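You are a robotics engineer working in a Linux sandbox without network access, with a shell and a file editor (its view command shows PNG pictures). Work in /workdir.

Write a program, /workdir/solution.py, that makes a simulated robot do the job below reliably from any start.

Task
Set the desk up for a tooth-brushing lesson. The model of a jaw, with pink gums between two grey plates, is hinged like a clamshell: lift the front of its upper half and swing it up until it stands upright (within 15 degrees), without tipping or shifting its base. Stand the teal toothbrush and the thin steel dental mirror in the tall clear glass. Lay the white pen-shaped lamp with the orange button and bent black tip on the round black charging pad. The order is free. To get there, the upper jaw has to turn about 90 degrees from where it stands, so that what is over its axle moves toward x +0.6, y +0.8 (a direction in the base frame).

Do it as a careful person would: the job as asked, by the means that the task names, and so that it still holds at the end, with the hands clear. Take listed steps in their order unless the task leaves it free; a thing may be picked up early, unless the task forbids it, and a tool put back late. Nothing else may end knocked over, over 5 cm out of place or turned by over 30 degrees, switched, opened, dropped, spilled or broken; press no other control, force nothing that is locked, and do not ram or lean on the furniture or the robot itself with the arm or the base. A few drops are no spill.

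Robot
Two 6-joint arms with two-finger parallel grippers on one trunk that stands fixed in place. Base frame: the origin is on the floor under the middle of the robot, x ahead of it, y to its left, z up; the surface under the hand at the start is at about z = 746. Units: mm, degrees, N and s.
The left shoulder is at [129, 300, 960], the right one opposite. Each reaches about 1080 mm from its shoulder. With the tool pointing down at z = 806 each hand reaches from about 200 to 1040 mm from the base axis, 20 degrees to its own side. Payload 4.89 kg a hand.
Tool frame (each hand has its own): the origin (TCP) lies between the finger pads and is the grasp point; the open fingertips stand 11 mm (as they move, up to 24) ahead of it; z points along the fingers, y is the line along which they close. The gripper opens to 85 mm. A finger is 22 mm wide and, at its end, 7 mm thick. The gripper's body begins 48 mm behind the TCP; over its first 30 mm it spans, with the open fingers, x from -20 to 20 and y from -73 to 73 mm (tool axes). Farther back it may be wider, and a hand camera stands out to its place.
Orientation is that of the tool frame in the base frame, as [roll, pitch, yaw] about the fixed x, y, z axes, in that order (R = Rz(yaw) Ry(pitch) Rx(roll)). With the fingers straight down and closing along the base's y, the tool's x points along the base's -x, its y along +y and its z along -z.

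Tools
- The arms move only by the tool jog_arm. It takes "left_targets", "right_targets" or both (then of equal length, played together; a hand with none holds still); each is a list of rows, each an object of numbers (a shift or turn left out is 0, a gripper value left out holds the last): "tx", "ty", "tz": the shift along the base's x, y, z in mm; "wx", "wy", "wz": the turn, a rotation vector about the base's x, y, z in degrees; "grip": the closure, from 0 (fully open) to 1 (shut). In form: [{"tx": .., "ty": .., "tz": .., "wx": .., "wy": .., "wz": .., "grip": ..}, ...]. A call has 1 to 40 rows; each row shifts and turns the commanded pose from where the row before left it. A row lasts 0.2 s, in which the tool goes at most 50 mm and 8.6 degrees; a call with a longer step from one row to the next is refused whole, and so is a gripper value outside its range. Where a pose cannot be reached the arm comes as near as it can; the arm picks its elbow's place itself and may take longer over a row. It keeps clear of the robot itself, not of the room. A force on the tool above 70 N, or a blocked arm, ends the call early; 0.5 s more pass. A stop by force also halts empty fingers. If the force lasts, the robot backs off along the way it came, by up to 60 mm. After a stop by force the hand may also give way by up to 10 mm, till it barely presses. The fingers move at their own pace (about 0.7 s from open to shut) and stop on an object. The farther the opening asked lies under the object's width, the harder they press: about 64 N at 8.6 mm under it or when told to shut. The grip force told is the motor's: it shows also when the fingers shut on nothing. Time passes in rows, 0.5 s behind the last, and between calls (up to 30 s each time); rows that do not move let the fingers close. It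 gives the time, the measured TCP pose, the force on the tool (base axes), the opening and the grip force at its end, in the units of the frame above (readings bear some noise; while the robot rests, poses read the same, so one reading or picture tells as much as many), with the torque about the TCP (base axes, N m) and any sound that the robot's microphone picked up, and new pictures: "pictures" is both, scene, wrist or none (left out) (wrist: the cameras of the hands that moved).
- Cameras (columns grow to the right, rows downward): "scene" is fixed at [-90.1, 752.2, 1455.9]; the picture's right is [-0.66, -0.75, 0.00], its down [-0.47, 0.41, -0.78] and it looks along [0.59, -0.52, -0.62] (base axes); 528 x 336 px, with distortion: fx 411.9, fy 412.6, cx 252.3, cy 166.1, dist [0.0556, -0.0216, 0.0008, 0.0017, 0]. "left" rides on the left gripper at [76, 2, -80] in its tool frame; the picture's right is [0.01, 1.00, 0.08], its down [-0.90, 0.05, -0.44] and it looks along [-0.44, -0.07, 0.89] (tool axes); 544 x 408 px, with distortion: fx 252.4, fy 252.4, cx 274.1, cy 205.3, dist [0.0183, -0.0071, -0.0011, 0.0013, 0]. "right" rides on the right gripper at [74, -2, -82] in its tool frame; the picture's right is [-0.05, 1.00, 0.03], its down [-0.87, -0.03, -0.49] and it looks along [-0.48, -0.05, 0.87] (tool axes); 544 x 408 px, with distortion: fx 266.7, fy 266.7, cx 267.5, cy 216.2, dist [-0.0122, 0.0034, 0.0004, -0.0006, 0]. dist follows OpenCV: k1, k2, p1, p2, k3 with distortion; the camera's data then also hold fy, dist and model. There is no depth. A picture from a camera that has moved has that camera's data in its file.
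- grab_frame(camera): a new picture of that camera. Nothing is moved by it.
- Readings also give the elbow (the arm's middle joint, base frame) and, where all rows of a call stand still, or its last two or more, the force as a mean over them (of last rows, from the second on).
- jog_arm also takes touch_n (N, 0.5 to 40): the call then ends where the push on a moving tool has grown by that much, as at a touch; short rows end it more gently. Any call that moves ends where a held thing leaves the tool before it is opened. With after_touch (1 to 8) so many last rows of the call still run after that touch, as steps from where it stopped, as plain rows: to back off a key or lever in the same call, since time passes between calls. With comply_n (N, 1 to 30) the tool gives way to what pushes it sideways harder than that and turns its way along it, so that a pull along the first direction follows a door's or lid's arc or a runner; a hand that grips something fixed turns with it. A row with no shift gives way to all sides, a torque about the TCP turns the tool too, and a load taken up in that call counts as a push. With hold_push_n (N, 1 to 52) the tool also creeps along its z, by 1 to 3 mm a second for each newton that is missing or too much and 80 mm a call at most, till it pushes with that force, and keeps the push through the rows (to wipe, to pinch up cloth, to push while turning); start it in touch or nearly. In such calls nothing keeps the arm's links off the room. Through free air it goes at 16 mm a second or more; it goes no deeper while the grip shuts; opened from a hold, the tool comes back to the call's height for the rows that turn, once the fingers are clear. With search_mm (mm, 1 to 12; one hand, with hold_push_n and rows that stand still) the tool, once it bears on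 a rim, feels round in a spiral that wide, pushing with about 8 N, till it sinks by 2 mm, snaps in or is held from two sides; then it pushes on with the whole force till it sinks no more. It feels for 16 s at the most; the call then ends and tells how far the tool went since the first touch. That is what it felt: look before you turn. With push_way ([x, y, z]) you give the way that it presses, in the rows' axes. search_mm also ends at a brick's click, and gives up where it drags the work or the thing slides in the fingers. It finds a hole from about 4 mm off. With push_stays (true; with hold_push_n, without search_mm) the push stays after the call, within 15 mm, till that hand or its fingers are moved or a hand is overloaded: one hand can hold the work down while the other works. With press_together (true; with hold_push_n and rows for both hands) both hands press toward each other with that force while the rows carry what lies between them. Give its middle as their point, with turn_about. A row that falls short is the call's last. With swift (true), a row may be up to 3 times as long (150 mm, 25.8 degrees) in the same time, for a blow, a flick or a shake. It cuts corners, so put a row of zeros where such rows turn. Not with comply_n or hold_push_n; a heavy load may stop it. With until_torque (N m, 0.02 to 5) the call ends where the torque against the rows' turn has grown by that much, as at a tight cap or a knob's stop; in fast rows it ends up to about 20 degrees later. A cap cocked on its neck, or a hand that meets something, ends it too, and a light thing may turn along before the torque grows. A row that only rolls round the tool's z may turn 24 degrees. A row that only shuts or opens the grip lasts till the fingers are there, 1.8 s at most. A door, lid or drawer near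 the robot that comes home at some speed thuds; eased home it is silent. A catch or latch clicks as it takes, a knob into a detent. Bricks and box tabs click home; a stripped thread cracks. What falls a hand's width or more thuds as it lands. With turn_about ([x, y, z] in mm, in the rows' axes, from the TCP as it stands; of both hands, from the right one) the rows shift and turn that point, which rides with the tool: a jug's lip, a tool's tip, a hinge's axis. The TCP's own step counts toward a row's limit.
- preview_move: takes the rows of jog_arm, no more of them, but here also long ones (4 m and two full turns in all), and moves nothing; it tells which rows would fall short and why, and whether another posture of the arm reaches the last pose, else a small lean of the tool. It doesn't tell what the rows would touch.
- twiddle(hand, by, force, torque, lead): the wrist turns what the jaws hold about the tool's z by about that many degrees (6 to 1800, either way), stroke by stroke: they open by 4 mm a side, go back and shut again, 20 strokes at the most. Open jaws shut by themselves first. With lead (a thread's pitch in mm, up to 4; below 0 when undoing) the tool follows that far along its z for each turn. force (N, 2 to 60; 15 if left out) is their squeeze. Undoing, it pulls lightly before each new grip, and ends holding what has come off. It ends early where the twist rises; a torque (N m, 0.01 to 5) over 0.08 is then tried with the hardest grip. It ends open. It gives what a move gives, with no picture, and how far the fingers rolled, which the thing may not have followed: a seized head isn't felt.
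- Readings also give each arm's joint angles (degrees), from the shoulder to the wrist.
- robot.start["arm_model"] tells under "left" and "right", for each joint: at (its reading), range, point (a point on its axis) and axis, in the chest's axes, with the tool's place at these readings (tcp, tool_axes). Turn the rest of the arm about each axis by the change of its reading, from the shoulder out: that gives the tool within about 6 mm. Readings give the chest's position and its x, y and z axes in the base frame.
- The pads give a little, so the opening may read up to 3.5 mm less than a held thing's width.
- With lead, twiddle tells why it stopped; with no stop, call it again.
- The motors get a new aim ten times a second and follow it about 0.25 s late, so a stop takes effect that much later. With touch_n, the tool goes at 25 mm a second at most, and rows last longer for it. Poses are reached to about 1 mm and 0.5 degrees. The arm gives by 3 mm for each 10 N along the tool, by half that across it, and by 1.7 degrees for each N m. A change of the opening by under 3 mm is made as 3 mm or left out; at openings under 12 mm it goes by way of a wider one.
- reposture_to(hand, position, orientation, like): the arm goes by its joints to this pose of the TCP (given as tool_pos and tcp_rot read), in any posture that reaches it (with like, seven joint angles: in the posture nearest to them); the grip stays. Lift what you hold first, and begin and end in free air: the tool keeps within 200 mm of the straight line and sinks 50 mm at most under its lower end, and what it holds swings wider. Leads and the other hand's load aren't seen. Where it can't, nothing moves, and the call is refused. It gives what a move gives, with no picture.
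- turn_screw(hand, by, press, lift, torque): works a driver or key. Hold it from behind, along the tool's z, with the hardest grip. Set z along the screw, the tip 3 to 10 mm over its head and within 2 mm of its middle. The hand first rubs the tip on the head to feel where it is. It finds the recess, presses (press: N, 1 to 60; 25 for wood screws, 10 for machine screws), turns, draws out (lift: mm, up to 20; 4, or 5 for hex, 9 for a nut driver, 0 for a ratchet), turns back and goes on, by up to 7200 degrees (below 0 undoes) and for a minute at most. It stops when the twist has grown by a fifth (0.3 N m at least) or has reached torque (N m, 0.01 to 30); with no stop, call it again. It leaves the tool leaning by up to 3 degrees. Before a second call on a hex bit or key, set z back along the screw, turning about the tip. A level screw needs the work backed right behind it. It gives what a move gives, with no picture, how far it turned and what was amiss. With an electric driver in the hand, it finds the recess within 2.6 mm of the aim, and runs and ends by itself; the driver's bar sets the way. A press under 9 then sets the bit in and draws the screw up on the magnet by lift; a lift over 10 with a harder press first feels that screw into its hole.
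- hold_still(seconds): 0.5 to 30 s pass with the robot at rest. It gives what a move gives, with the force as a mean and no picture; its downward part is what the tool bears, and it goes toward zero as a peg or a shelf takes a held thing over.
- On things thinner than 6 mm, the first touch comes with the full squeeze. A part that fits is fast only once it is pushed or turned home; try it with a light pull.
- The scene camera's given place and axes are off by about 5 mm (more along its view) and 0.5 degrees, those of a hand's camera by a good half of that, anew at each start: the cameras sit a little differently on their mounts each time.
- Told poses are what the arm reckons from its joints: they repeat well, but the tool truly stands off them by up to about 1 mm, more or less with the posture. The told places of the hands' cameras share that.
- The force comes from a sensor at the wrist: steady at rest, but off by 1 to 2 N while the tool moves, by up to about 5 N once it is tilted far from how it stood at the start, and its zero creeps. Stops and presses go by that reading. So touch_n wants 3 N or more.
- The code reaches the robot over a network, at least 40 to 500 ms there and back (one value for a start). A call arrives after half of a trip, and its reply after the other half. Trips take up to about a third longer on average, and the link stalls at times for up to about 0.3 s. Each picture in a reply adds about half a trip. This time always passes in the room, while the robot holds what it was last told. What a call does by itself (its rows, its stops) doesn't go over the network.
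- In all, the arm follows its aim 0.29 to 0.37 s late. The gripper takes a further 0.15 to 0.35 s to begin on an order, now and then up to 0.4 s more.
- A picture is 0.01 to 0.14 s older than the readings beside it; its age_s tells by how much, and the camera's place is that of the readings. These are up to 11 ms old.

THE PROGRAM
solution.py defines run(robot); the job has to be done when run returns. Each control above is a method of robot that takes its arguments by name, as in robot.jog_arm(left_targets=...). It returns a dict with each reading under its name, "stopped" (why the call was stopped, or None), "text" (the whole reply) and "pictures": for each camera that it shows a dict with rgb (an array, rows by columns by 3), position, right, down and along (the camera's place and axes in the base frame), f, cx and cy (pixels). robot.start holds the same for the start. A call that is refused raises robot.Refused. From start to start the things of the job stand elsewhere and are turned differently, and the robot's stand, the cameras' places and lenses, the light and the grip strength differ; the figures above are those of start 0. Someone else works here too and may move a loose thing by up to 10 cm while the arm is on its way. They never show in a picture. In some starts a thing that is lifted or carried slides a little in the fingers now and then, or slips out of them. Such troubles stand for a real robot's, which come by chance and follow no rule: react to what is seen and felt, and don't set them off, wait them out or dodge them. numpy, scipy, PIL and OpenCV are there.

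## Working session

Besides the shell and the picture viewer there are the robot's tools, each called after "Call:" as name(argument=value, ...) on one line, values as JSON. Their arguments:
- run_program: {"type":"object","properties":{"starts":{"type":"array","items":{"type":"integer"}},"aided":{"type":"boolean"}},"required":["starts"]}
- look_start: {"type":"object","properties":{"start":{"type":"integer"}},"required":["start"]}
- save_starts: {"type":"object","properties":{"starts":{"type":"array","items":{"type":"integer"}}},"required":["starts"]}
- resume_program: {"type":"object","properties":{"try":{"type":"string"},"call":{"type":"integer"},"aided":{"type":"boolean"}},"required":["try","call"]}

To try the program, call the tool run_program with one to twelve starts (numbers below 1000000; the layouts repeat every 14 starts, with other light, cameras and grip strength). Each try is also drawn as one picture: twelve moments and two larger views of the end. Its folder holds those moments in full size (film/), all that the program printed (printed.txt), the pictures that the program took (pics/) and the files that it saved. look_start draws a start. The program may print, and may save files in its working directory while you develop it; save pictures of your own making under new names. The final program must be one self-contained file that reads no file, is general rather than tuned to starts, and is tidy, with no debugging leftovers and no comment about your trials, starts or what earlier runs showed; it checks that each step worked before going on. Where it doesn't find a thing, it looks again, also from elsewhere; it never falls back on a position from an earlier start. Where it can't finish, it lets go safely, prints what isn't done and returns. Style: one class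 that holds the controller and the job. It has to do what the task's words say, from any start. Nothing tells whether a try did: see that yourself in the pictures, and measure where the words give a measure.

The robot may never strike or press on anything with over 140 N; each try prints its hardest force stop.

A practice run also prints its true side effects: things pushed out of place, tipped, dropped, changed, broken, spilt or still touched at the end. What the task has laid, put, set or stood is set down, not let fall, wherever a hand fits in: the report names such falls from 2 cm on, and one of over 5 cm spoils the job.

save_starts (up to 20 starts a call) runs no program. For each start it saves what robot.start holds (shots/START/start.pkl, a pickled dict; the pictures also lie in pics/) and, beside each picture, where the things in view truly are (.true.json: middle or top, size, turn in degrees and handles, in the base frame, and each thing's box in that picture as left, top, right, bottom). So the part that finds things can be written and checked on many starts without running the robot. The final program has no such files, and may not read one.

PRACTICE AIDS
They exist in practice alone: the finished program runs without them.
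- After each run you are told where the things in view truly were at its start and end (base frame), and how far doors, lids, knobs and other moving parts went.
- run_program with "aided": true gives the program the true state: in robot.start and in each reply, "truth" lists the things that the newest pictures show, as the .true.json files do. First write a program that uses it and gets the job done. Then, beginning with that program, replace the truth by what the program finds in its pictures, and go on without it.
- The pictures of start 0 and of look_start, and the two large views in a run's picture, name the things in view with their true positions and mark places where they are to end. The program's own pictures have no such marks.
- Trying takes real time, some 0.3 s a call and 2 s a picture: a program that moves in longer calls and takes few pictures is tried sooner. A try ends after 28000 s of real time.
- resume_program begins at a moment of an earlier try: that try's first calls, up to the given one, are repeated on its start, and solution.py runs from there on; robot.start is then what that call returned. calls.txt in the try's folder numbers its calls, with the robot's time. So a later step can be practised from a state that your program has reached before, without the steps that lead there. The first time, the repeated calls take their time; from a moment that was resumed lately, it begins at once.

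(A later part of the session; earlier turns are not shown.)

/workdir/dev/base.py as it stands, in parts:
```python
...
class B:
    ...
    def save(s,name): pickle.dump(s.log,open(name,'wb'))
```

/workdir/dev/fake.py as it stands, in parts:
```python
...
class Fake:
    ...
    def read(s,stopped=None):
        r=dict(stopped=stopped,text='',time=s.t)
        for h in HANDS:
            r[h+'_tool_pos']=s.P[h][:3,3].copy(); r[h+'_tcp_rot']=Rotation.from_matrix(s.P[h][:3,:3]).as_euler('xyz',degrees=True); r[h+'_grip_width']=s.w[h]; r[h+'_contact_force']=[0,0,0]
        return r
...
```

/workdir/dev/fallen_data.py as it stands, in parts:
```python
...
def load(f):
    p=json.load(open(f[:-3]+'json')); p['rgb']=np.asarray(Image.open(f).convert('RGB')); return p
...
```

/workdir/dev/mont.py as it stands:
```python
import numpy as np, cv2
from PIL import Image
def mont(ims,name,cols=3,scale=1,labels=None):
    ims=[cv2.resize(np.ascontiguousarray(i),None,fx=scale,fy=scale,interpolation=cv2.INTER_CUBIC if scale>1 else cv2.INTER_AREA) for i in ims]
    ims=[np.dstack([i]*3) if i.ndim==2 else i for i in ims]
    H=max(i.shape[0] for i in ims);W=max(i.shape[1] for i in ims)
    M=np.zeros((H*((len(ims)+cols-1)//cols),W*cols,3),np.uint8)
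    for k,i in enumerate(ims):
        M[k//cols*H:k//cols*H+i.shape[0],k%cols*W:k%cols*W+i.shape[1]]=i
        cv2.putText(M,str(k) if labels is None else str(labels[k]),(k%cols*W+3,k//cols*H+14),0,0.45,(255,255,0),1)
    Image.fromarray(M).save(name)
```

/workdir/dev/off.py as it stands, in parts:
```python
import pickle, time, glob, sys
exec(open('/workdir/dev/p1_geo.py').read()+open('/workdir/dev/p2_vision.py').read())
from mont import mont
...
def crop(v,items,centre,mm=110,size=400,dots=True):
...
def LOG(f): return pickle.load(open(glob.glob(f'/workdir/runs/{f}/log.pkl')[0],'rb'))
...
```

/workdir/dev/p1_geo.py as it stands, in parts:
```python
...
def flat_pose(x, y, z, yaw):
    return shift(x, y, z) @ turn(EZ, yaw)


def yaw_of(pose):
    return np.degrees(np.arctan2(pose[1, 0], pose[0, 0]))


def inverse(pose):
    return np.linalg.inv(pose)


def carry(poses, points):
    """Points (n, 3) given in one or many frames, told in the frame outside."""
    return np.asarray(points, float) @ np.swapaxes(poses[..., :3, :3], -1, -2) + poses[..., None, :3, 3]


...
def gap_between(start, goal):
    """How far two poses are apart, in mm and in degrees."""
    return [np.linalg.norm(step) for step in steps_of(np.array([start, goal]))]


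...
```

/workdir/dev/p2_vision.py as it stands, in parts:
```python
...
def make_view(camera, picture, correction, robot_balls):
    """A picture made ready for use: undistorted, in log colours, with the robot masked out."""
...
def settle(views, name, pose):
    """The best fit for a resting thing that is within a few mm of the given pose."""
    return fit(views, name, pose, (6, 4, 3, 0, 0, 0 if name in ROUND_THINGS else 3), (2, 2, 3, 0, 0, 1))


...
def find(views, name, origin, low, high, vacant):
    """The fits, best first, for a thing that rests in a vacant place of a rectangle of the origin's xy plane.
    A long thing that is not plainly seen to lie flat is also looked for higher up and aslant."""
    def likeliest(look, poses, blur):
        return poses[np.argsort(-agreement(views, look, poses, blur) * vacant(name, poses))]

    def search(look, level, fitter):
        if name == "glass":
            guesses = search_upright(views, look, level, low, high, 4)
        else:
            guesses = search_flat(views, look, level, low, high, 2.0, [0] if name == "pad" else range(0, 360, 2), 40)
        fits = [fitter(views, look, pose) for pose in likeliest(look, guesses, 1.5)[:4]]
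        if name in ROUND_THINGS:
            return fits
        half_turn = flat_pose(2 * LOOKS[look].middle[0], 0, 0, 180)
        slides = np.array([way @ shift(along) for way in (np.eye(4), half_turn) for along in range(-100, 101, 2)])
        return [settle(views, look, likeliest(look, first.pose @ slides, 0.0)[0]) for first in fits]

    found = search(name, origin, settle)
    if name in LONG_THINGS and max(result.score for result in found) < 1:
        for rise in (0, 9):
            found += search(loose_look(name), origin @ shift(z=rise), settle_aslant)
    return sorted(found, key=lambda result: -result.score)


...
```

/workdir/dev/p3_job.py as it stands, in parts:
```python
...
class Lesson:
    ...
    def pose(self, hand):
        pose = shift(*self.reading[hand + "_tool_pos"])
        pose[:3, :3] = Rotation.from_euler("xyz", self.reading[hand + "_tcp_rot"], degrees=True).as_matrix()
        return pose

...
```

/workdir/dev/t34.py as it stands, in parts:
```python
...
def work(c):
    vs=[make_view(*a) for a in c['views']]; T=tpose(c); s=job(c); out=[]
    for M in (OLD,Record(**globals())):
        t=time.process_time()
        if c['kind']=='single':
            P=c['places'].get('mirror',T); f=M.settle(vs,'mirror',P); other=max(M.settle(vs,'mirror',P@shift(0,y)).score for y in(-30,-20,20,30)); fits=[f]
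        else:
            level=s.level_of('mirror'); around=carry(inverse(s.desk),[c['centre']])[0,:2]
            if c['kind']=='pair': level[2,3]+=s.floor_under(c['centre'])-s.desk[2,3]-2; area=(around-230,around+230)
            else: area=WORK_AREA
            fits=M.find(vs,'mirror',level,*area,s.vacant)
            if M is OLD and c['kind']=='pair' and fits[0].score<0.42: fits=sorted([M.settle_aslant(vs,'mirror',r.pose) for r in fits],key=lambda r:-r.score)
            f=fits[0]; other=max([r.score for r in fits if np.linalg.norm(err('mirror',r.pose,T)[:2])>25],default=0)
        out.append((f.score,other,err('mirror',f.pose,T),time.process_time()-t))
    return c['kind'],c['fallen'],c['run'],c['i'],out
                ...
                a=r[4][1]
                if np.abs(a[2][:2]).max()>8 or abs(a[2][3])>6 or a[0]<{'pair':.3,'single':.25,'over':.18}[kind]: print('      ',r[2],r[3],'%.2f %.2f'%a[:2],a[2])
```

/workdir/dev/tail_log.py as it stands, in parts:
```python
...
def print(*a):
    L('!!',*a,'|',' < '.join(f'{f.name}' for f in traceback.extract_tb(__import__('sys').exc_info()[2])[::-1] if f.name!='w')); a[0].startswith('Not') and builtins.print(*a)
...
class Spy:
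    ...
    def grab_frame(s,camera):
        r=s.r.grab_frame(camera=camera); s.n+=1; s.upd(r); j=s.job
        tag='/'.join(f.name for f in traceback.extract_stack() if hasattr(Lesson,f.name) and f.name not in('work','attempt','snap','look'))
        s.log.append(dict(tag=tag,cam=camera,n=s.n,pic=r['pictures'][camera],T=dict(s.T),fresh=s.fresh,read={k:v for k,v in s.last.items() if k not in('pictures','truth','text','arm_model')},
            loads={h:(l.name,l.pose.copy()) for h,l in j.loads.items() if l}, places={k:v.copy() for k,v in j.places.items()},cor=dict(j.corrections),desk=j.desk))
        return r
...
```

```bash
cd /workdir/dev && python - <<'E'
p=open('p2_vision.py').read()
a='''    return sorted(found, key=lambda result: -result.score)
'''
b='''    found.sort(key=lambda result: -result.score)
    return [result for place, result in enumerate(found)
            if all(gap_between(result.pose, better.pose)[0] > 30 for better in found[:place])]
'''
assert p.count(a)==1; p=p.replace(a,b).replace("for result in found) < 1:","for result in found) < 1.1:"); open('p2_vision.py','w').write(p)
t=open('t34.py').read()
t=t.replace("out.append((f.score,other,","k=1/0.42 if M is OLD else 1; out.append((k*f.score,k*other,").replace("{'pair':.3,'single':.25,'over':.18}","{'pair':1,'single':.85,'over':.7}").replace("M.settle(vs,'mirror',","M.settle(vs,'mirror' if M is OLD else 'loose mirror',")
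open('t34.py','w').write(t)
E
(OMP_NUM_THREADS=1 nohup python t34.py > /tmp/t34.txt 2>&1 &) ; cd /workdir; for s in 70 75 79; do echo $s; ls runs/022_start$s/pics/*.png | xargs -n1 basename | sed 's/.png//;s/_left/L/;s/_right/R/' | tr '\n' ' '; echo; done
```

```text
70
000L 000R 000_scene 001L 002R 003_scene 006L 010L 016L 019R 025R 030R 034R 038R 042R 062R 066R 070R 074R 080L 095L 098L 102L 105L 108L 112L 115L 118L 134R 135L 152L 153R 156L 157R 164L 165R 174L 177L 181L 184L 187L 190L 205R 206L 222L 223R 228L 233L 242L 243R 248L 252L 262L 263R 266L 267R 273L 274R 283L 286L 289L 292L 295L 
75
000L 000R 000_scene 001L 002R 003_scene 006L 010L 016L 022R 025R 029R 033R 036R 041R 062R 067R 070L 074L 077L 091L 094L 097L 101L 105L 119L 122L 125L 138L 141L 144L 157R 158L 177L 178R 183L 184R 192L 193R 202L 205L 209L 212L 215L 218L 221L 225L 228L 231L 234L 246R 247L 263L 264R 268L 269R 275L 276R 285L 288L 291L 294R 299R 
79
000L 000R 000_scene 001L 002R 003_scene 006L 010L 014L 017R 023R 027R 031R 035R 039R 062R 066R 069R 073R 079L 093L 096L 100L 103L 106L 120R 121L 137L 138R 141L 142R 151L 152R 161L 164L 167L 170L 174L 177L 189R 190L 208L 209R 213L 214R 220L 223L 232L 233R 236L 237R 244L 248L 257L 258R 261L 262R 269L 272L 281L 282R 285L 286R 293L 294R 301L 306L 309L 313L 316L 
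```

```bash
cd /workdir && cat > dev/sheet.py <<'E'
import sys,glob,numpy as np
from PIL import Image
sys.path.insert(0,'/workdir/dev')
from mont import mont
ims=[];lab=[]
for a in sys.argv[2:]:
    r,ns=a.split(':')
    for n in ns.split(','):
        f=glob.glob(f'/workdir/runs/{r}/pics/{int(n):03d}_*.png')[0]; ims.append(np.asarray(Image.open(f).convert('RGB'))); lab.append(r+' '+f.split('/')[-1])
mont(ims,sys.argv[1],3,1,lab)
E
python dev/sheet.py /tmp/s70.png 022_start70:206,222,223,228,233,242,243,248,252; python dev/sheet.py /tmp/s79.png 022_start79:208,213,214,220,236,237,261,262,294; python dev/sheet.py /tmp/s75.png 022_start75:91,94,105,119,125,144
```

```text
(no output)
```

View /tmp/s70.png

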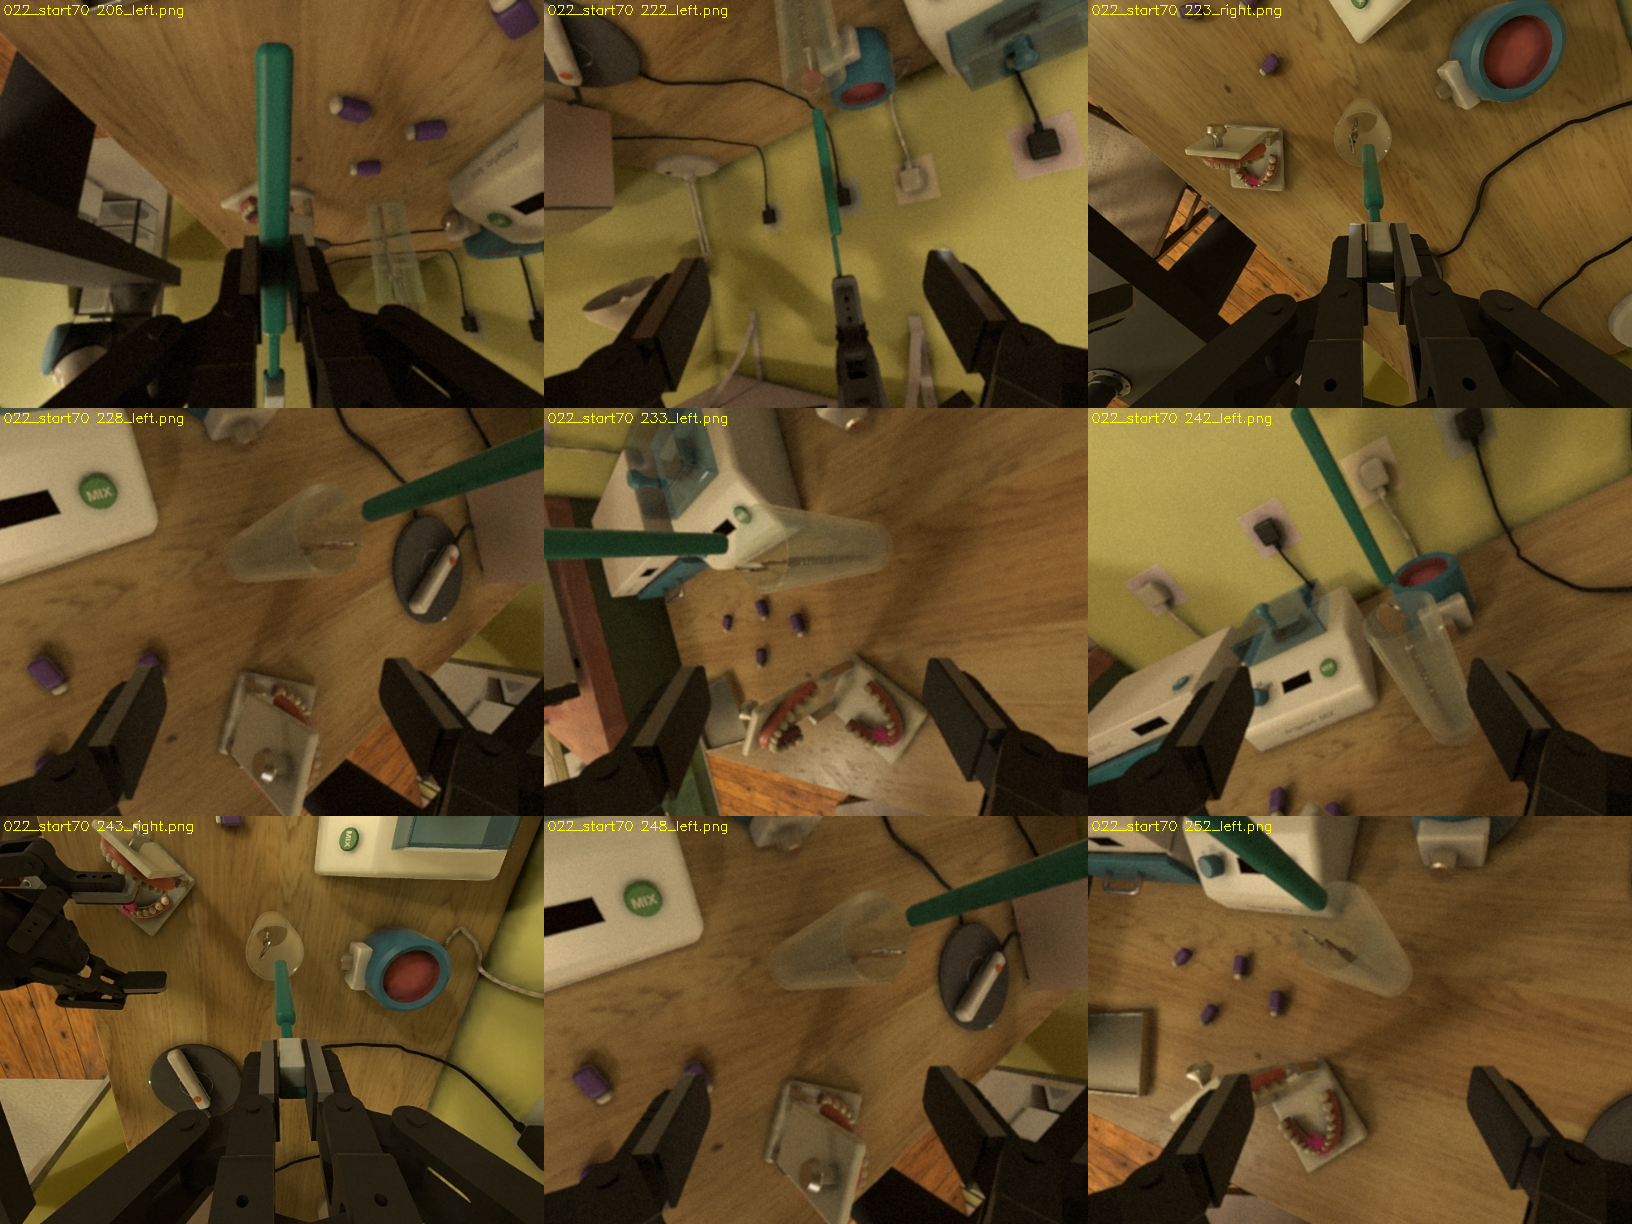

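View /tmp/s79.png

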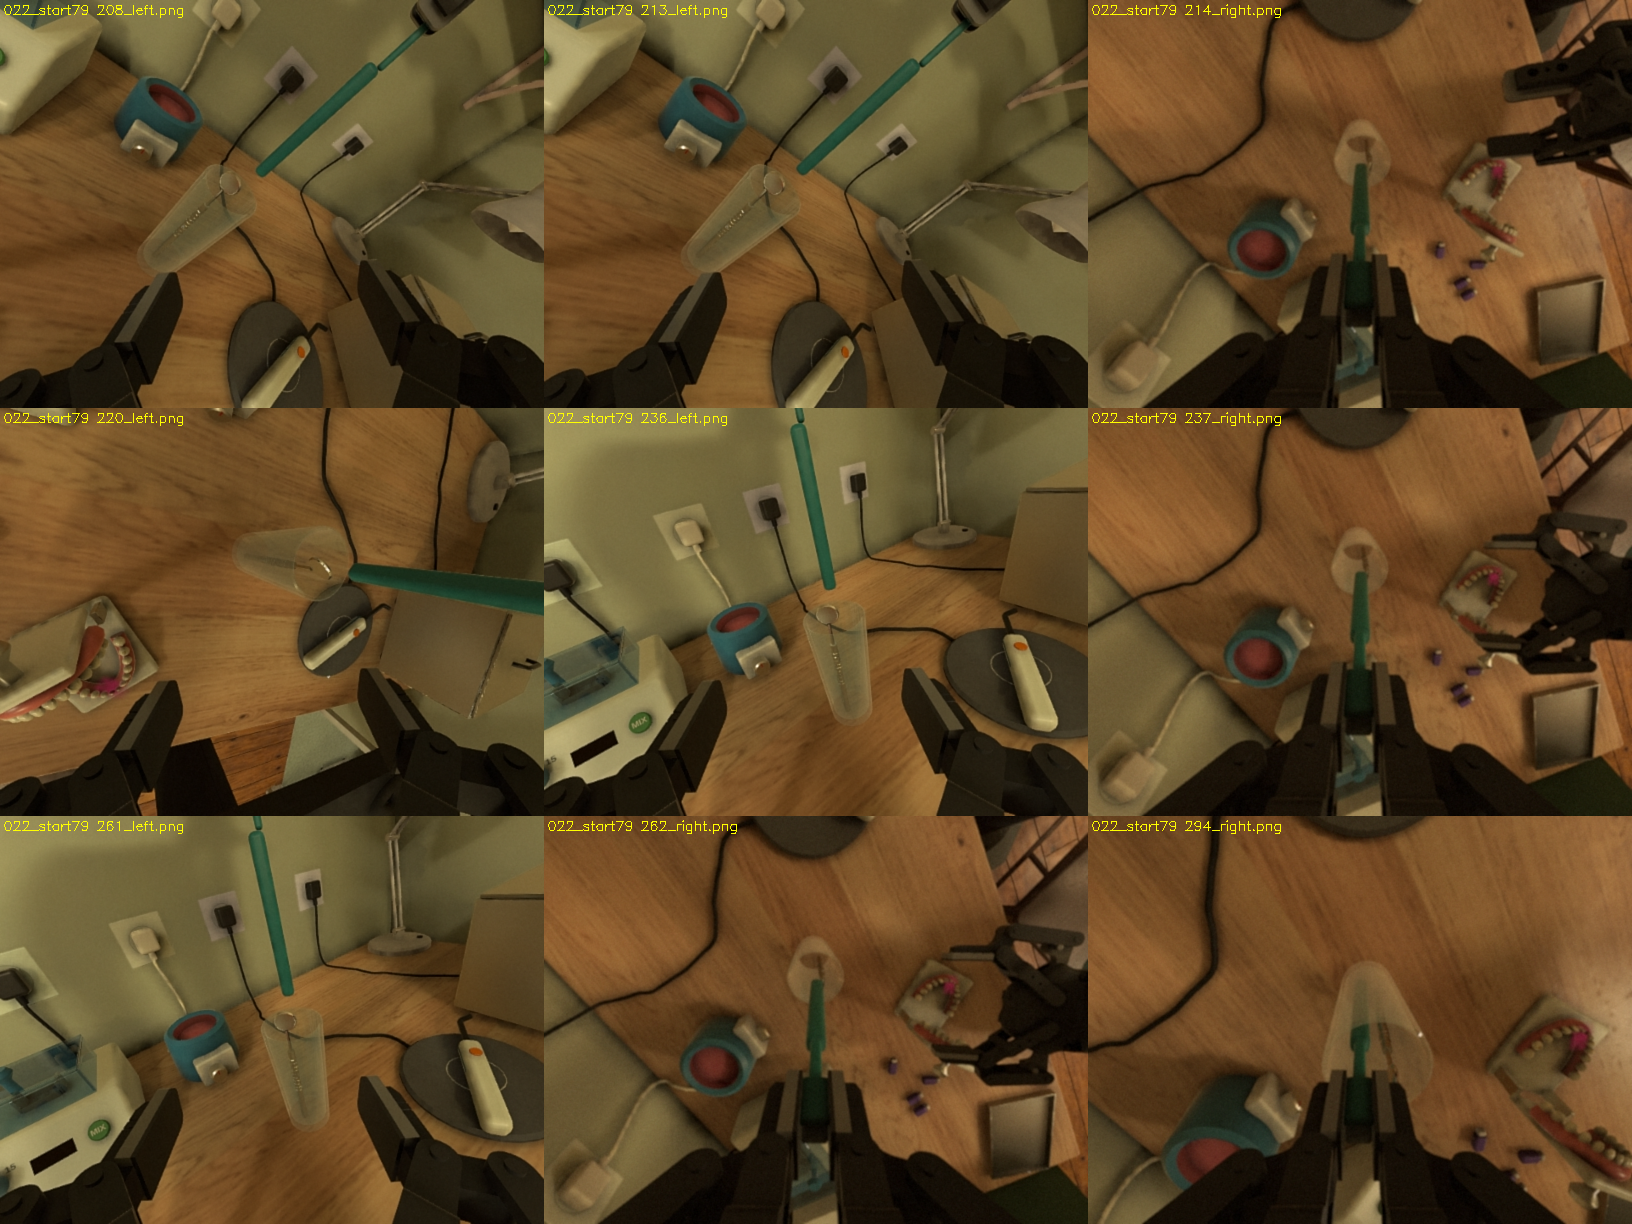

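View /tmp/s75.png

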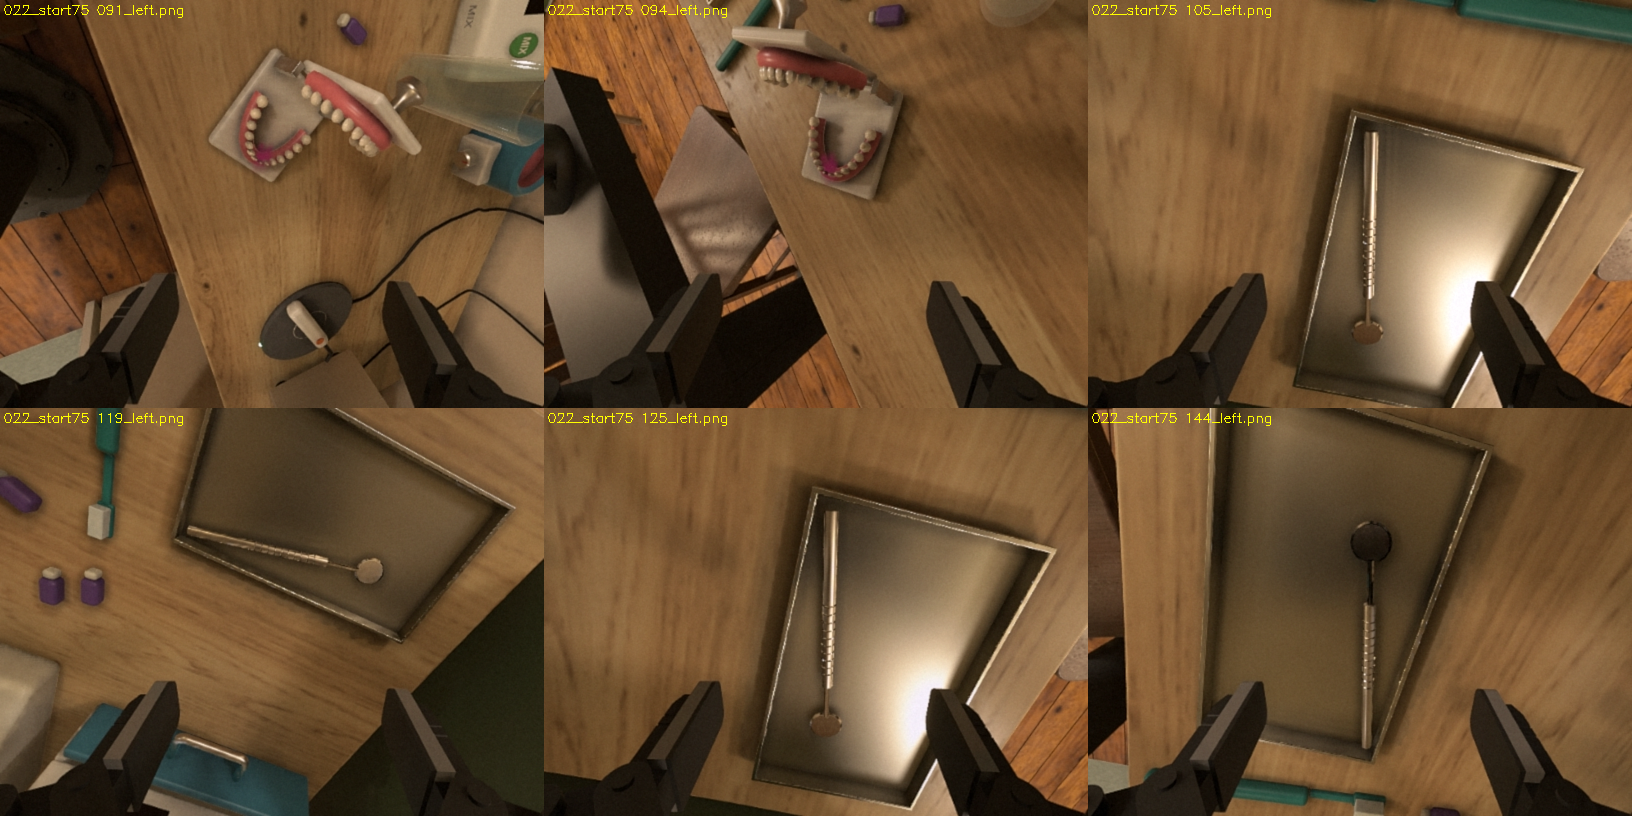

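```bash
cd /workdir && cat /tmp/t34.txt; sed -n 80,122p runs/022_start75/calls.txt | tr '\n' ';'; echo; grep -n grab runs/022_start79/calls.txt | cut -d: -f1 | tr '\n' ' '; echo; sed -n 180,200p runs/022_start79/calls.txt | tr '\n' ';'; cat > solution.py <<'E'
def run(robot):
    r=robot.start
    print({k:r[k] for k in r if k.endswith(('tool_pos','tcp_rot','force','width')) or k=='stopped'})
    robot.grab_frame(camera='left'); robot.grab_frame(camera='right')
    r=robot.hold_still(seconds=1); print(r['left_grip_width'],r['left_contact_force'])
E
```

```text
80 168.8 s grab_frame;81 169.2 s preview_move;82 177.6 s jog_arm;83 177.7 s grab_frame;84 179.4 s preview_move;85 182.3 s jog_arm;86 182.5 s grab_frame;87 184.6 s jog_arm;88 185.9 s jog_arm;89 187.1 s jog_arm;90 189.6 s jog_arm;91 191.2 s jog_arm;92 192.7 s jog_arm;93 194.7 s jog_arm;94 196.6 s jog_arm;95 198.6 s jog_arm;96 198.9 s preview_move;97 201.9 s jog_arm;98 202.0 s grab_frame;99 202.4 s preview_move;100 207.2 s jog_arm;101 207.3 s grab_frame;102 209.0 s preview_move;103 211.9 s jog_arm;104 212.0 s grab_frame;105 214.3 s jog_arm;106 215.7 s jog_arm;107 218.2 s jog_arm;108 219.4 s jog_arm;109 220.9 s jog_arm;110 223.1 s jog_arm;111 225.1 s jog_arm;112 227.2 s jog_arm;113 227.6 s preview_move;114 230.5 s jog_arm;115 230.7 s grab_frame;116 231.1 s preview_move;117 233.2 s jog_arm;118 233.3 s grab_frame;119 235.0 s preview_move;120 238.0 s jog_arm;121 238.1 s grab_frame;122 240.2 s jog_arm;
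1 2 3 6 9 12 15 20 23 26 29 32 49 52 55 58 63 74 77 80 83 86 97 98 112 113 116 117 124 125 133 136 139 142 145 148 159 160 176 177 180 181 187 190 198 199 202 203 209 213 221 222 225 226 232 235 243 244 247 248 255 256 262 267 270 273 276 
180 384.8 s grab_frame;181 385.3 s grab_frame;182 386.9 s jog_arm;183 388.8 s jog_arm;184 390.1 s jog_arm;185 390.8 s preview_move;186 393.6 s jog_arm;187 393.8 s grab_frame;188 394.7 s preview_move;189 398.8 s jog_arm;190 399.1 s grab_frame;191 400.9 s preview_move;192 409.8 s jog_arm;193 413.1 s jog_arm;194 413.4 s preview_move;195 414.8 s jog_arm;196 415.8 s preview_move;197 420.6 s jog_arm;198 420.9 s grab_frame;199 421.3 s grab_frame;200 422.1 s preview_move;
```

Call:
resume_program(try="022_start75", call=92, aided=true)

```text
start 75: the program ran to its end; ended at 195 s after 3 calls; force stops 0; side effects: mouth mirror is still touched; picture: runs/023_start75/film.png
truly, at the start (base frame, mm): upper jaw middle [485.0, 127.0, 793.0], turned to -0.0 degrees (shut 0.0, open 95.0); toothbrush middle [497.0, 320.0, 753.0], turned 0.0 degrees; tall glass middle [663.0, 136.0, 815.0], turned 176.0 degrees; mouth mirror middle [545.0, 456.0, 753.0], turned 98.0 degrees; curing light middle [482.0, 25.0, 756.0], turned 16.0 degrees; charging pad top [498.0, -212.0, 757.0], turned -96.0 degrees; curing light button middle [480.0, 28.0, 769.0], slid to -0.0 (shut 0.0, open 2.0); jaw model middle [492.0, 133.0, 770.0], turned -53.0 degrees
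truly, at the end (base frame, mm): upper jaw middle [527.0, 159.0, 842.0], turned to 85.4 degrees (shut 0.0, open 95.0); toothbrush middle [497.0, 320.0, 753.0], turned 0.0 degrees; tall glass middle [663.0, 136.0, 815.0], turned 176.0 degrees; mouth mirror middle [546.0, 456.0, 753.0], turned 98.0 degrees; curing light middle [497.0, -228.0, 768.0], turned -74.0 degrees; charging pad top [498.0, -212.0, 757.0], turned -96.0 degrees; instrument tray middle [516.0, 477.0, 752.0], turned 175.0 degrees; curing light button middle [501.0, -226.0, 781.0], slid to -0.0 (shut 0.0, open 2.0); cement capsule middle [632.0, 317.0, 752.0], turned -178.0 degrees; charging pad middle [498.0, -212.0, 751.0], turned -96.0 degrees; cement capsule middle [575.0, 261.0, 752.0], turned -117.0 degrees; cement capsule middle [644.0, 285.0, 752.0], turned -179.0 degrees; cement capsule middle [587.0, 197.0, 752.0], turned 134.0 degrees; sterilising box drawer middle [815.0, 449.0, 770.0], slid to 0.0 (shut 0.0, open 125.0); bath lid middle [472.0, -481.0, 941.0], turned -96.0 degrees; ultrasonic bath middle [472.0, -481.0, 835.0], turned -96.0 degrees
truly, parts that move: upper jaw turns from 0 (shut) to 95 (open) degrees: -0 at the start, -0 to 85.4 on the way, 85.4 at the end; curing light button slides from 0 (shut) to 2 (open) mm: -0 at the start, -0 to -0 on the way, -0 at the end; microwave start button slides from 0 (shut) to 2 (open) mm: -0 at the start, -0 to -0 on the way, -0 at the end; sterilising start button slides from 0 (shut) to 2 (open) mm: -0 at the start, -0 to -0 on the way, -0 at the end; microwave time dial turns from 0 (shut) to 330 (open) degrees: 0 at the start, 0 to 0 on the way, 0 at the end; mixing time dial turns from -50 (shut) to 50 (open) degrees: -50 at the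 start, -50 to -50 on the way, -50 at the end; sterilising box drawer slides from 0 (shut) to 125 (open) mm: 0 at the start, 0 to 0 on the way, 0 at the end; mixer start button slides from 0 (shut) to 2 (open) mm: -0 at the start, -0 to -0 on the way, -0 at the end
{'stopped': None, 'left_tool_pos': [547.4, 440.5, 779.8], 'left_tcp_rot': [180.0, -0.2, -82.4], 'left_contact_force': [-0.2, -0.5, 6.2], 'left_mean force': [0.13, -0.15, 3.47], 'left_grip_width': 0.0, 'left_gripper_force': 22.2, 'right_tool_pos': [409.1, -224.1, 879.0], 'right_tcp_rot': [-174.8, -27.1, -13.5], 'right_contact_force': [-0.4, 0.8, 0.4], 'right_mean force': [-0.37, 0.63, 0.4], 'right_grip_width': 85.3, 'right_gripper_force': 0.1}
0.0 [-0.1, -0.1, 6.0]
```

```bash
cd /workdir && ls runs/023_start75/pics; python - <<'E'
from PIL import Image
import glob
f=sorted(glob.glob('/workdir/runs/023_start75/pics/*left.png'))[-1]
Image.open(f).crop((150,120,420,380)).resize((945,910),Image.BICUBIC).save('/tmp/g75.png')
E
cat /tmp/t34.txt
```

```text
114_left.json
114_left.png
115_right.json
115_right.png
pair tray old 49/49 score [122.1 128.4 140.6] other [62.5 78.  91.6] err90 [2.4 1.6 1.6 0.9] cpu 0.9
pair tray new 49/49 score [122.1 128.4 140.6] other [62.4 78.  91.6] err90 [2.4 1.6 1.6 0.9] cpu 0.8
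pair fallen old 23/32 score [ 71.2  80.8 106.2] other [68.  86.5 88.4] err90 [3.2 1.5 2.7 1.9] cpu 1.6
pair fallen new 30/32 score [ 98.  104.6 123.4] other [ 84.3  93.5 120. ] err90 [3.7 2.1 2.8 1.7] cpu 2.9
       022_start74 127 0.98 0.84 [ 3.1  4.1 -3.7  1.7]
       022_start69 130 0.80 0.80 [ 156.6   77.1    7.  -128.5]
       022_start69 176 0.89 0.89 [ 155.1   76.6   -1.  -127.6]
single tray old 43/45 score [110.8 130.2 142.6] other [32.7 51.  98.7] err90 [1.8 1.3 3.2 0.7] cpu 0.2
single tray new 43/45 score [123.7 138.5 164.9] other [31.6 44.  92.8] err90 [2.8 1.4 5.9 1. ] cpu 0.3
       009_start27 26 0.16 0.62 [ 7.9 24.1 -4.2 -2. ]
       017_start55 23 0.25 0.93 [ 6.6 28.  -0.4 -3.8]
single fallen old 9/9 score [ 79.6  90.  132.5] other [32.7 39.4 42.4] err90 [1.9 1.  7.5 0.6] cpu 0.2
single fallen new 9/9 score [129.6 138.5 168. ] other [24.5 37.8 49. ] err90 [1.6 0.9 7.6 0.8] cpu 0.3
over tray old 27/27 score [82.3 89.  99.8] other [55.9 62.4 67.8] err90 [2.4 3.  3.4 0.9] cpu 2.6
over tray new 27/27 score [82.3 89.3 99.8] other [66.8 84.4 87.4] err90 [2.4 2.9 3.4 1. ] cpu 8.2
over fallen old 4/8 score [69.8 71.6 79.1] other [58.3 63.4 65.4] err90 [5.7 0.8 2.8 2.6] cpu 2.7
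over fallen new 8/8 score [ 89.9  92.8 105.4] other [74.9 80.4 83.1] err90 [4.  2.  4.6 2.1] cpu 9.9
```

View /tmp/g75.png

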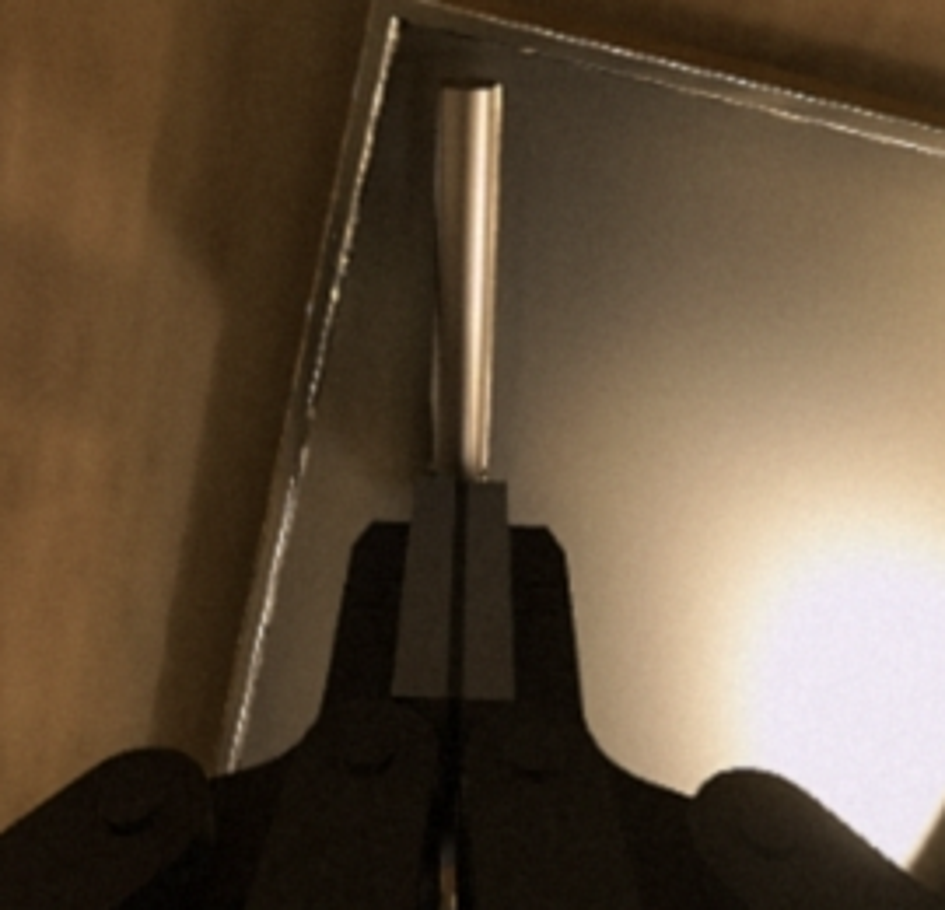

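Call:
resume_program(try="022_start75", call=91)

```text
start 75: the program ran to its end; ended at 193 s after 3 calls; force stops 0; side effects: instrument tray is still touched; picture: runs/024_start75/film.png
truly, at the start (base frame, mm): upper jaw middle [485.0, 127.0, 793.0], turned to -0.0 degrees (shut 0.0, open 95.0); toothbrush middle [497.0, 320.0, 753.0], turned 0.0 degrees; tall glass middle [663.0, 136.0, 815.0], turned 176.0 degrees; mouth mirror middle [545.0, 456.0, 753.0], turned 98.0 degrees; curing light middle [482.0, 25.0, 756.0], turned 16.0 degrees; charging pad top [498.0, -212.0, 757.0], turned -96.0 degrees; curing light button middle [480.0, 28.0, 769.0], slid to -0.0 (shut 0.0, open 2.0); jaw model middle [492.0, 133.0, 770.0], turned -53.0 degrees
truly, at the end (base frame, mm): upper jaw middle [527.0, 159.0, 842.0], turned to 85.4 degrees (shut 0.0, open 95.0); toothbrush middle [497.0, 320.0, 753.0], turned 0.0 degrees; tall glass middle [663.0, 136.0, 815.0], turned 176.0 degrees; mouth mirror middle [545.0, 456.0, 753.0], turned 98.0 degrees; curing light middle [497.0, -228.0, 768.0], turned -74.0 degrees; charging pad top [498.0, -212.0, 757.0], turned -96.0 degrees; instrument tray middle [515.0, 477.0, 752.0], turned 175.0 degrees; curing light button middle [501.0, -226.0, 781.0], slid to -0.0 (shut 0.0, open 2.0); cement capsule middle [632.0, 317.0, 752.0], turned -178.0 degrees; charging pad middle [498.0, -212.0, 751.0], turned -96.0 degrees; cement capsule middle [575.0, 261.0, 752.0], turned -117.0 degrees; cement capsule middle [644.0, 285.0, 752.0], turned -179.0 degrees; cement capsule middle [587.0, 197.0, 752.0], turned 134.0 degrees; sterilising box drawer middle [815.0, 449.0, 770.0], slid to 0.0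 (shut 0.0, open 125.0); bath lid middle [472.0, -481.0, 941.0], turned -96.0 degrees; ultrasonic bath middle [472.0, -481.0, 835.0], turned -96.0 degrees
truly, parts that move: upper jaw turns from 0 (shut) to 95 (open) degrees: -0 at the start, -0 to 85.4 on the way, 85.4 at the end; curing light button slides from 0 (shut) to 2 (open) mm: -0 at the start, -0 to -0 on the way, -0 at the end; microwave start button slides from 0 (shut) to 2 (open) mm: -0 at the start, -0 to -0 on the way, -0 at the end; sterilising start button slides from 0 (shut) to 2 (open) mm: -0 at the start, -0 to -0 on the way, -0 at the end; microwave time dial turns from 0 (shut) to 330 (open) degrees: 0 at the start, 0 to 0 on the way, 0 at the end; mixing time dial turns from -50 (shut) to 50 (open) degrees: -50 at the start, -50 to -50 on the way, -50 at the end; sterilising box drawer slides from 0 (shut) to 125 (open) mm: 0 at the start, 0 to 0 on the way, 0 at the end; mixer start button slides from 0 (shut) to 2 (open) mm: -0 at the start, -0 to -0 on the way, -0 at the end
{'stopped': "stopped in row 5 (left hand): the force on the tool changed by as much as was asked; the commanded pose now lies on the row's line, as far along as the tool got", 'left_tool_pos': [547.2, 440.6, 777.6], 'left_tcp_rot': [179.9, -0.3, -82.5], 'left_contact_force': [0.5, 0.2, -0.9], 'left_grip_width': 20.3, 'left_gripper_force': 0.1, 'right_tool_pos': [409.4, -224.0, 878.7], 'right_tcp_rot': [-174.8, -27.1, -13.5], 'right_contact_force': [-0.1, 0.2, 0.7], 'right_grip_width': 85.3, 'right_gripper_force': 0.1}
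20.3 [0.5, 0.0, -0.7]
```

```bash
cd /workdir && python - <<'E'
from PIL import Image
import glob
f=sorted(glob.glob('/workdir/runs/024_start75/pics/*left.png'))[-1]
Image.open(f).crop((150,120,420,380)).resize((945,910),Image.BICUBIC).point(lambda v:255*(v/255)**0.6).save('/tmp/g75b.png')
E
```

```text
(no output)
```

View /tmp/g75b.png

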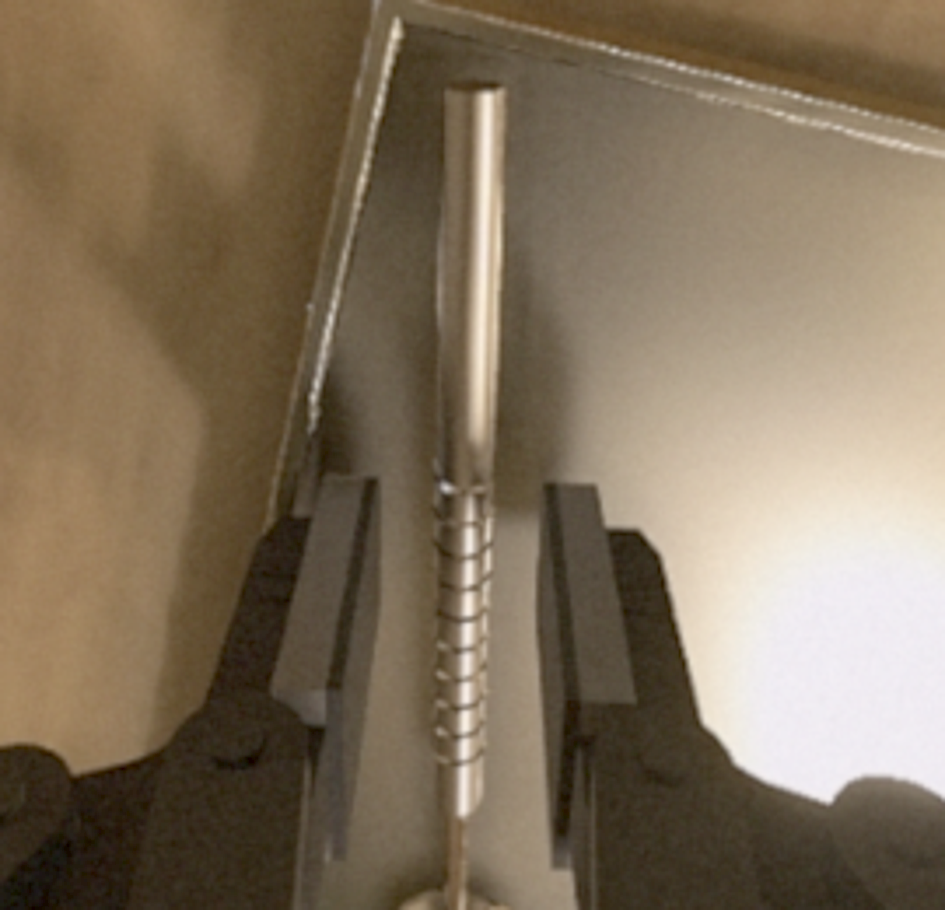

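```bash
cd /workdir/dev && python fallen_data.py 022_start75 | head -1; OMP_NUM_THREADS=1 python - <<'E'
from t30 import *
d=pickle.load(open('/tmp/022_start75.pkl','rb')); mk=lambda e:make_view(e['cam'],e['pic'],d['cor'][e['cam']],e['balls'])
vs=[mk(e) for e in d['pics'] if e['n'] in(97,101)]; T=d['places']['tray']; print(T[:3,3],yaw_of(T))
f=settle(vs,'tray',T); print(f.pose[:3,3],yaw_of(f.pose),f.score)
a=carry(inverse(d['desk']),[T[:3,3]])[0,:2]
for f in find(vs,'tray',d['desk'],a-200,a+200,lambda n,p:np.ones(len(p))): print(f.pose[:3,3],yaw_of(f.pose),f.score)
for c in cases:
    if c['kind']=='pair' and 'tray' in c['places'] and c['run'][:3]!='022':
        vs=[make_view(*a) for a in c['views']]; T=c['places']['tray']; f=settle(vs,'tray',T)
        t=LOG(c['run'])[c['i']+1]['T'].get('instrument tray')
        if t:
            R=flat_pose(*t['centre'],t['yaw']); e=lambda P:np.r_[(inverse(R)@P)[:2,3],(yaw_of(inverse(R)@P)+90)%180-90]
            print(c['run'],c['i'],e(T),e(f.pose),round(f.score,2))
E
```

```text
022_start75 1581 [ 495.85690384 -209.07424804  745.37433312] {'pad': array([ 496., -209.,  745.]), 'tray': array([517., 475., 745.]), 'glass': array([663., 135., 746.]), 'jaw': array([525., 158., 791.]), 'toothbrush': array([407., 321., 751.])} [[ 2.0e-02 -9.2e-01 -3.9e-01  7.5e+01]
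[517.2 475.2 745.2] -5.062346194464036
[514.7 474.7 744.8] -5.062346194464036 1.8108558836022297
[514.7 474.5 744.9] -5.012346194464036 1.810201765757467
[511.1 432.5 745.5] -5.362346194464061 1.2287011001630899
[519.  519.3 745.7] -4.712346194464037 1.220935182653103
006_start0 31 [-0.3  1.   0.5] [-0.8  0.4  0.4] 1.91
006_start10 31 [-0.8  0.8  0.5] [-0.8  1.4  0.6] 1.85
006_start6 28 [-0.6  2.4  0. ] [-0.8  2.8 -0.1] 1.84
006_start7 31 [-1.   1.8  0.5] [-1.   0.6  0.9] 1.75
006_start9 31 [-0.8 -0.3  0.4] [-1.1  1.1  0.6] 1.89
009_start15 22 [-1.5  2.   0.4] [-1.9  0.4  0.5] 1.93
009_start16 22 [-0.   0.6  0.1] [-1.2  1.   0.2] 1.85
009_start17 22 [-1.6  0.2  0.3] [-1.   0.3  0.5] 1.91
009_start18 22 [-2.3 -0.3  0.2] [-1.9 -1.3  0.3] 1.9
009_start18 25 [-2.3 -0.3  0.2] [-2.  -1.3  0.4] 1.93
009_start19 50 [-0.7  1.2 -0.1] [-0.5  1.8  0.1] 1.83
009_start22 22 [-1.3  0.2 -0.3] [-1.5 -2.2  0.2] 1.9
009_start25 22 [-1.8 -0.7 -0. ] [-1.1  1.1  0. ] 1.92
009_start26 17 [-2.1  0.9 -0.3] [-2.   1.1  0. ] 1.93
009_start27 24 [-2.5  0.8 -0.3] [-3.5 -2.4  0.1] 1.84
009_start27 27 [-2.5  0.8 -0.3] [-0.9 -0.   0.2] 1.88
010_start28 19 [-3.3  0.9  0.3] [-2.2  0.9  0.2] 1.77
010_start29 19 [-0.4  1.7  0.3] [-0.9  2.6  0.4] 1.92
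010_start30 19 [-0.8  1.1 -0. ] [-1.1  0.2  0.1] 1.83
010_start31 27 [-1.4 -0.1  0.3] [-1.6  1.1  0.7] 1.9
010_start32 19 [-0.2  0.4  0.3] [-0.5 -1.6  0.6] 1.9
010_start33 24 [-0.7  0.2  0.1] [0.4 1.4 0.1] 1.86
010_start34 24 [-2.4  0.  -0.5] [-1.9  0.1 -0.3] 1.7
010_start35 19 [-1.7  1.4  0.2] [-1.8 -1.5  0.5] 1.8
010_start37 19 [-0.6  0.8  0.5] [0.2 2.2 0.6] 1.83
010_start38 19 [-1.1 -1.4  0.2] [-1.6  0.4  0.4] 1.79
010_start40 14 [-2.3  0.5 -0.2] [-2.5  0.6 -0.1] 1.96
010_start41 19 [-2.1  1.4  0. ] [-1.3  0.7  0. ] 1.9
012_start42 27 [-0.7  0.7  0.5] [-1.  -2.7  0.7] 1.9
012_start42 30 [0.2 0.4 0.5] [-0.  -2.8  0.8] 1.86
012_start45 24 [-1.   0.1  0.5] [-0.5  2.2  0.6] 1.83
012_start45 28 [-1.   0.1  0.5] [-0.4  0.8  0.7] 1.86
012_start45 50 [-1.   0.1  0.5] [-0.1  0.7  0.6] 1.84
012_start45 52 [-1.   0.1  0.5] [-1.2  2.1  0.5] 1.65
013_start47 24 [-2.7  0.2  0. ] [-1.   1.2  0.1] 1.8
013_start47 29 [-2.7  0.2  0. ] [ 3.3  4.2 -3. ] 0.0
013_start47 31 [-2.7  0.2  0. ] [ 3.3  4.2 -3. ] 0.0
013_start51 31 [-0.7  0.1  0.4] [-1.9  2.1  0.5] 1.88
013_start51 36 [-0.7  0.1  0.4] [ 5.3  4.1 -2.6] 0.0
013_start51 38 [-0.7  0.1  0.4] [ 5.3  4.1 -2.6] 0.0
013_start52 22 [-1.5 -0.   0.3] [-2.2 -0.9  0.3] 1.69
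017_start46 19 [-1.8  1.2  0.1] [ 1.7 -2.7  0.3] 1.85
017_start46 22 [-1.8  1.2  0.1] [ 2.2 -0.3  0.5] 1.87
017_start46 25 [-0.9  0.8  0.1] [ 1.4 -0.3  0.4] 1.14
017_start46 35 [-0.9  0.8  0.1] [1.9 0.7 0.6] 1.4
017_start46 37 [-0.9  0.8  0.1] [ 1.5 -0.3  0.2] 1.31
017_start46 39 [-0.9  0.8  0.1] [1.4 0.3 0.2] 1.14
017_start48 38 [-1.4 -2.  -0.3] [-1.1 -3.4  0.3] 1.86
017_start48 41 [-1.3 -1.  -0.3] [-0.9  0.2 -0.1] 1.69
017_start48 44 [-1.3 -1.  -0.3] [ 1.4  1.2 -0.1] 1.64
017_start48 46 [-1.3 -1.  -0.3] [-0.5  0.8 -0.1] 1.62
017_start53 24 [-2.   2.2 -0.1] [-2.2 -0.8  0.2] 1.64
017_start53 27 [-1.1  2.4 -0.1] [-0.5  1.4 -0.2] 1.58
017_start54 17 [-2.3  0.8 -0.6] [-1.1  0.7 -0.5] 1.82
017_start54 20 [-2.3  0.8 -0.6] [-1.1  1.5 -0.5] 1.78
017_start54 25 [-2.3  0.8 -0.6] [ 0.7 -2.  -3.5] 0.22
017_start54 27 [-2.3  0.8 -0.6] [-8.3 -3.1 -3.6] 0.0
017_start55 21 [-0.7  2.4 -0. ] [-0.4  2.6  0.5] 1.85
017_start55 24 [-0.7  2.4 -0. ] [-1.4  0.4  0.3] 1.81
017_start55 29 [ 0.2  2.6 -0. ] [-5.8 -1.4 -3. ] 0.0
021_start51 21 [-0.9  0.4  0.3] [-1.7  1.8  0.4] 1.87
021_start56 19 [-1.6  0.3  0.3] [-0.7  0.2  0.9] 1.91
021_start56 22 [-4.2  2.1  1.3] [-0.5  1.1  0. ] 1.92
021_start58 22 [-0.7  1.  -0.2] [-1.3  0.  -0. ] 1.86
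021_start62 19 [0.8 2.  0.2] [ 1.  -1.   0.6] 1.85
```

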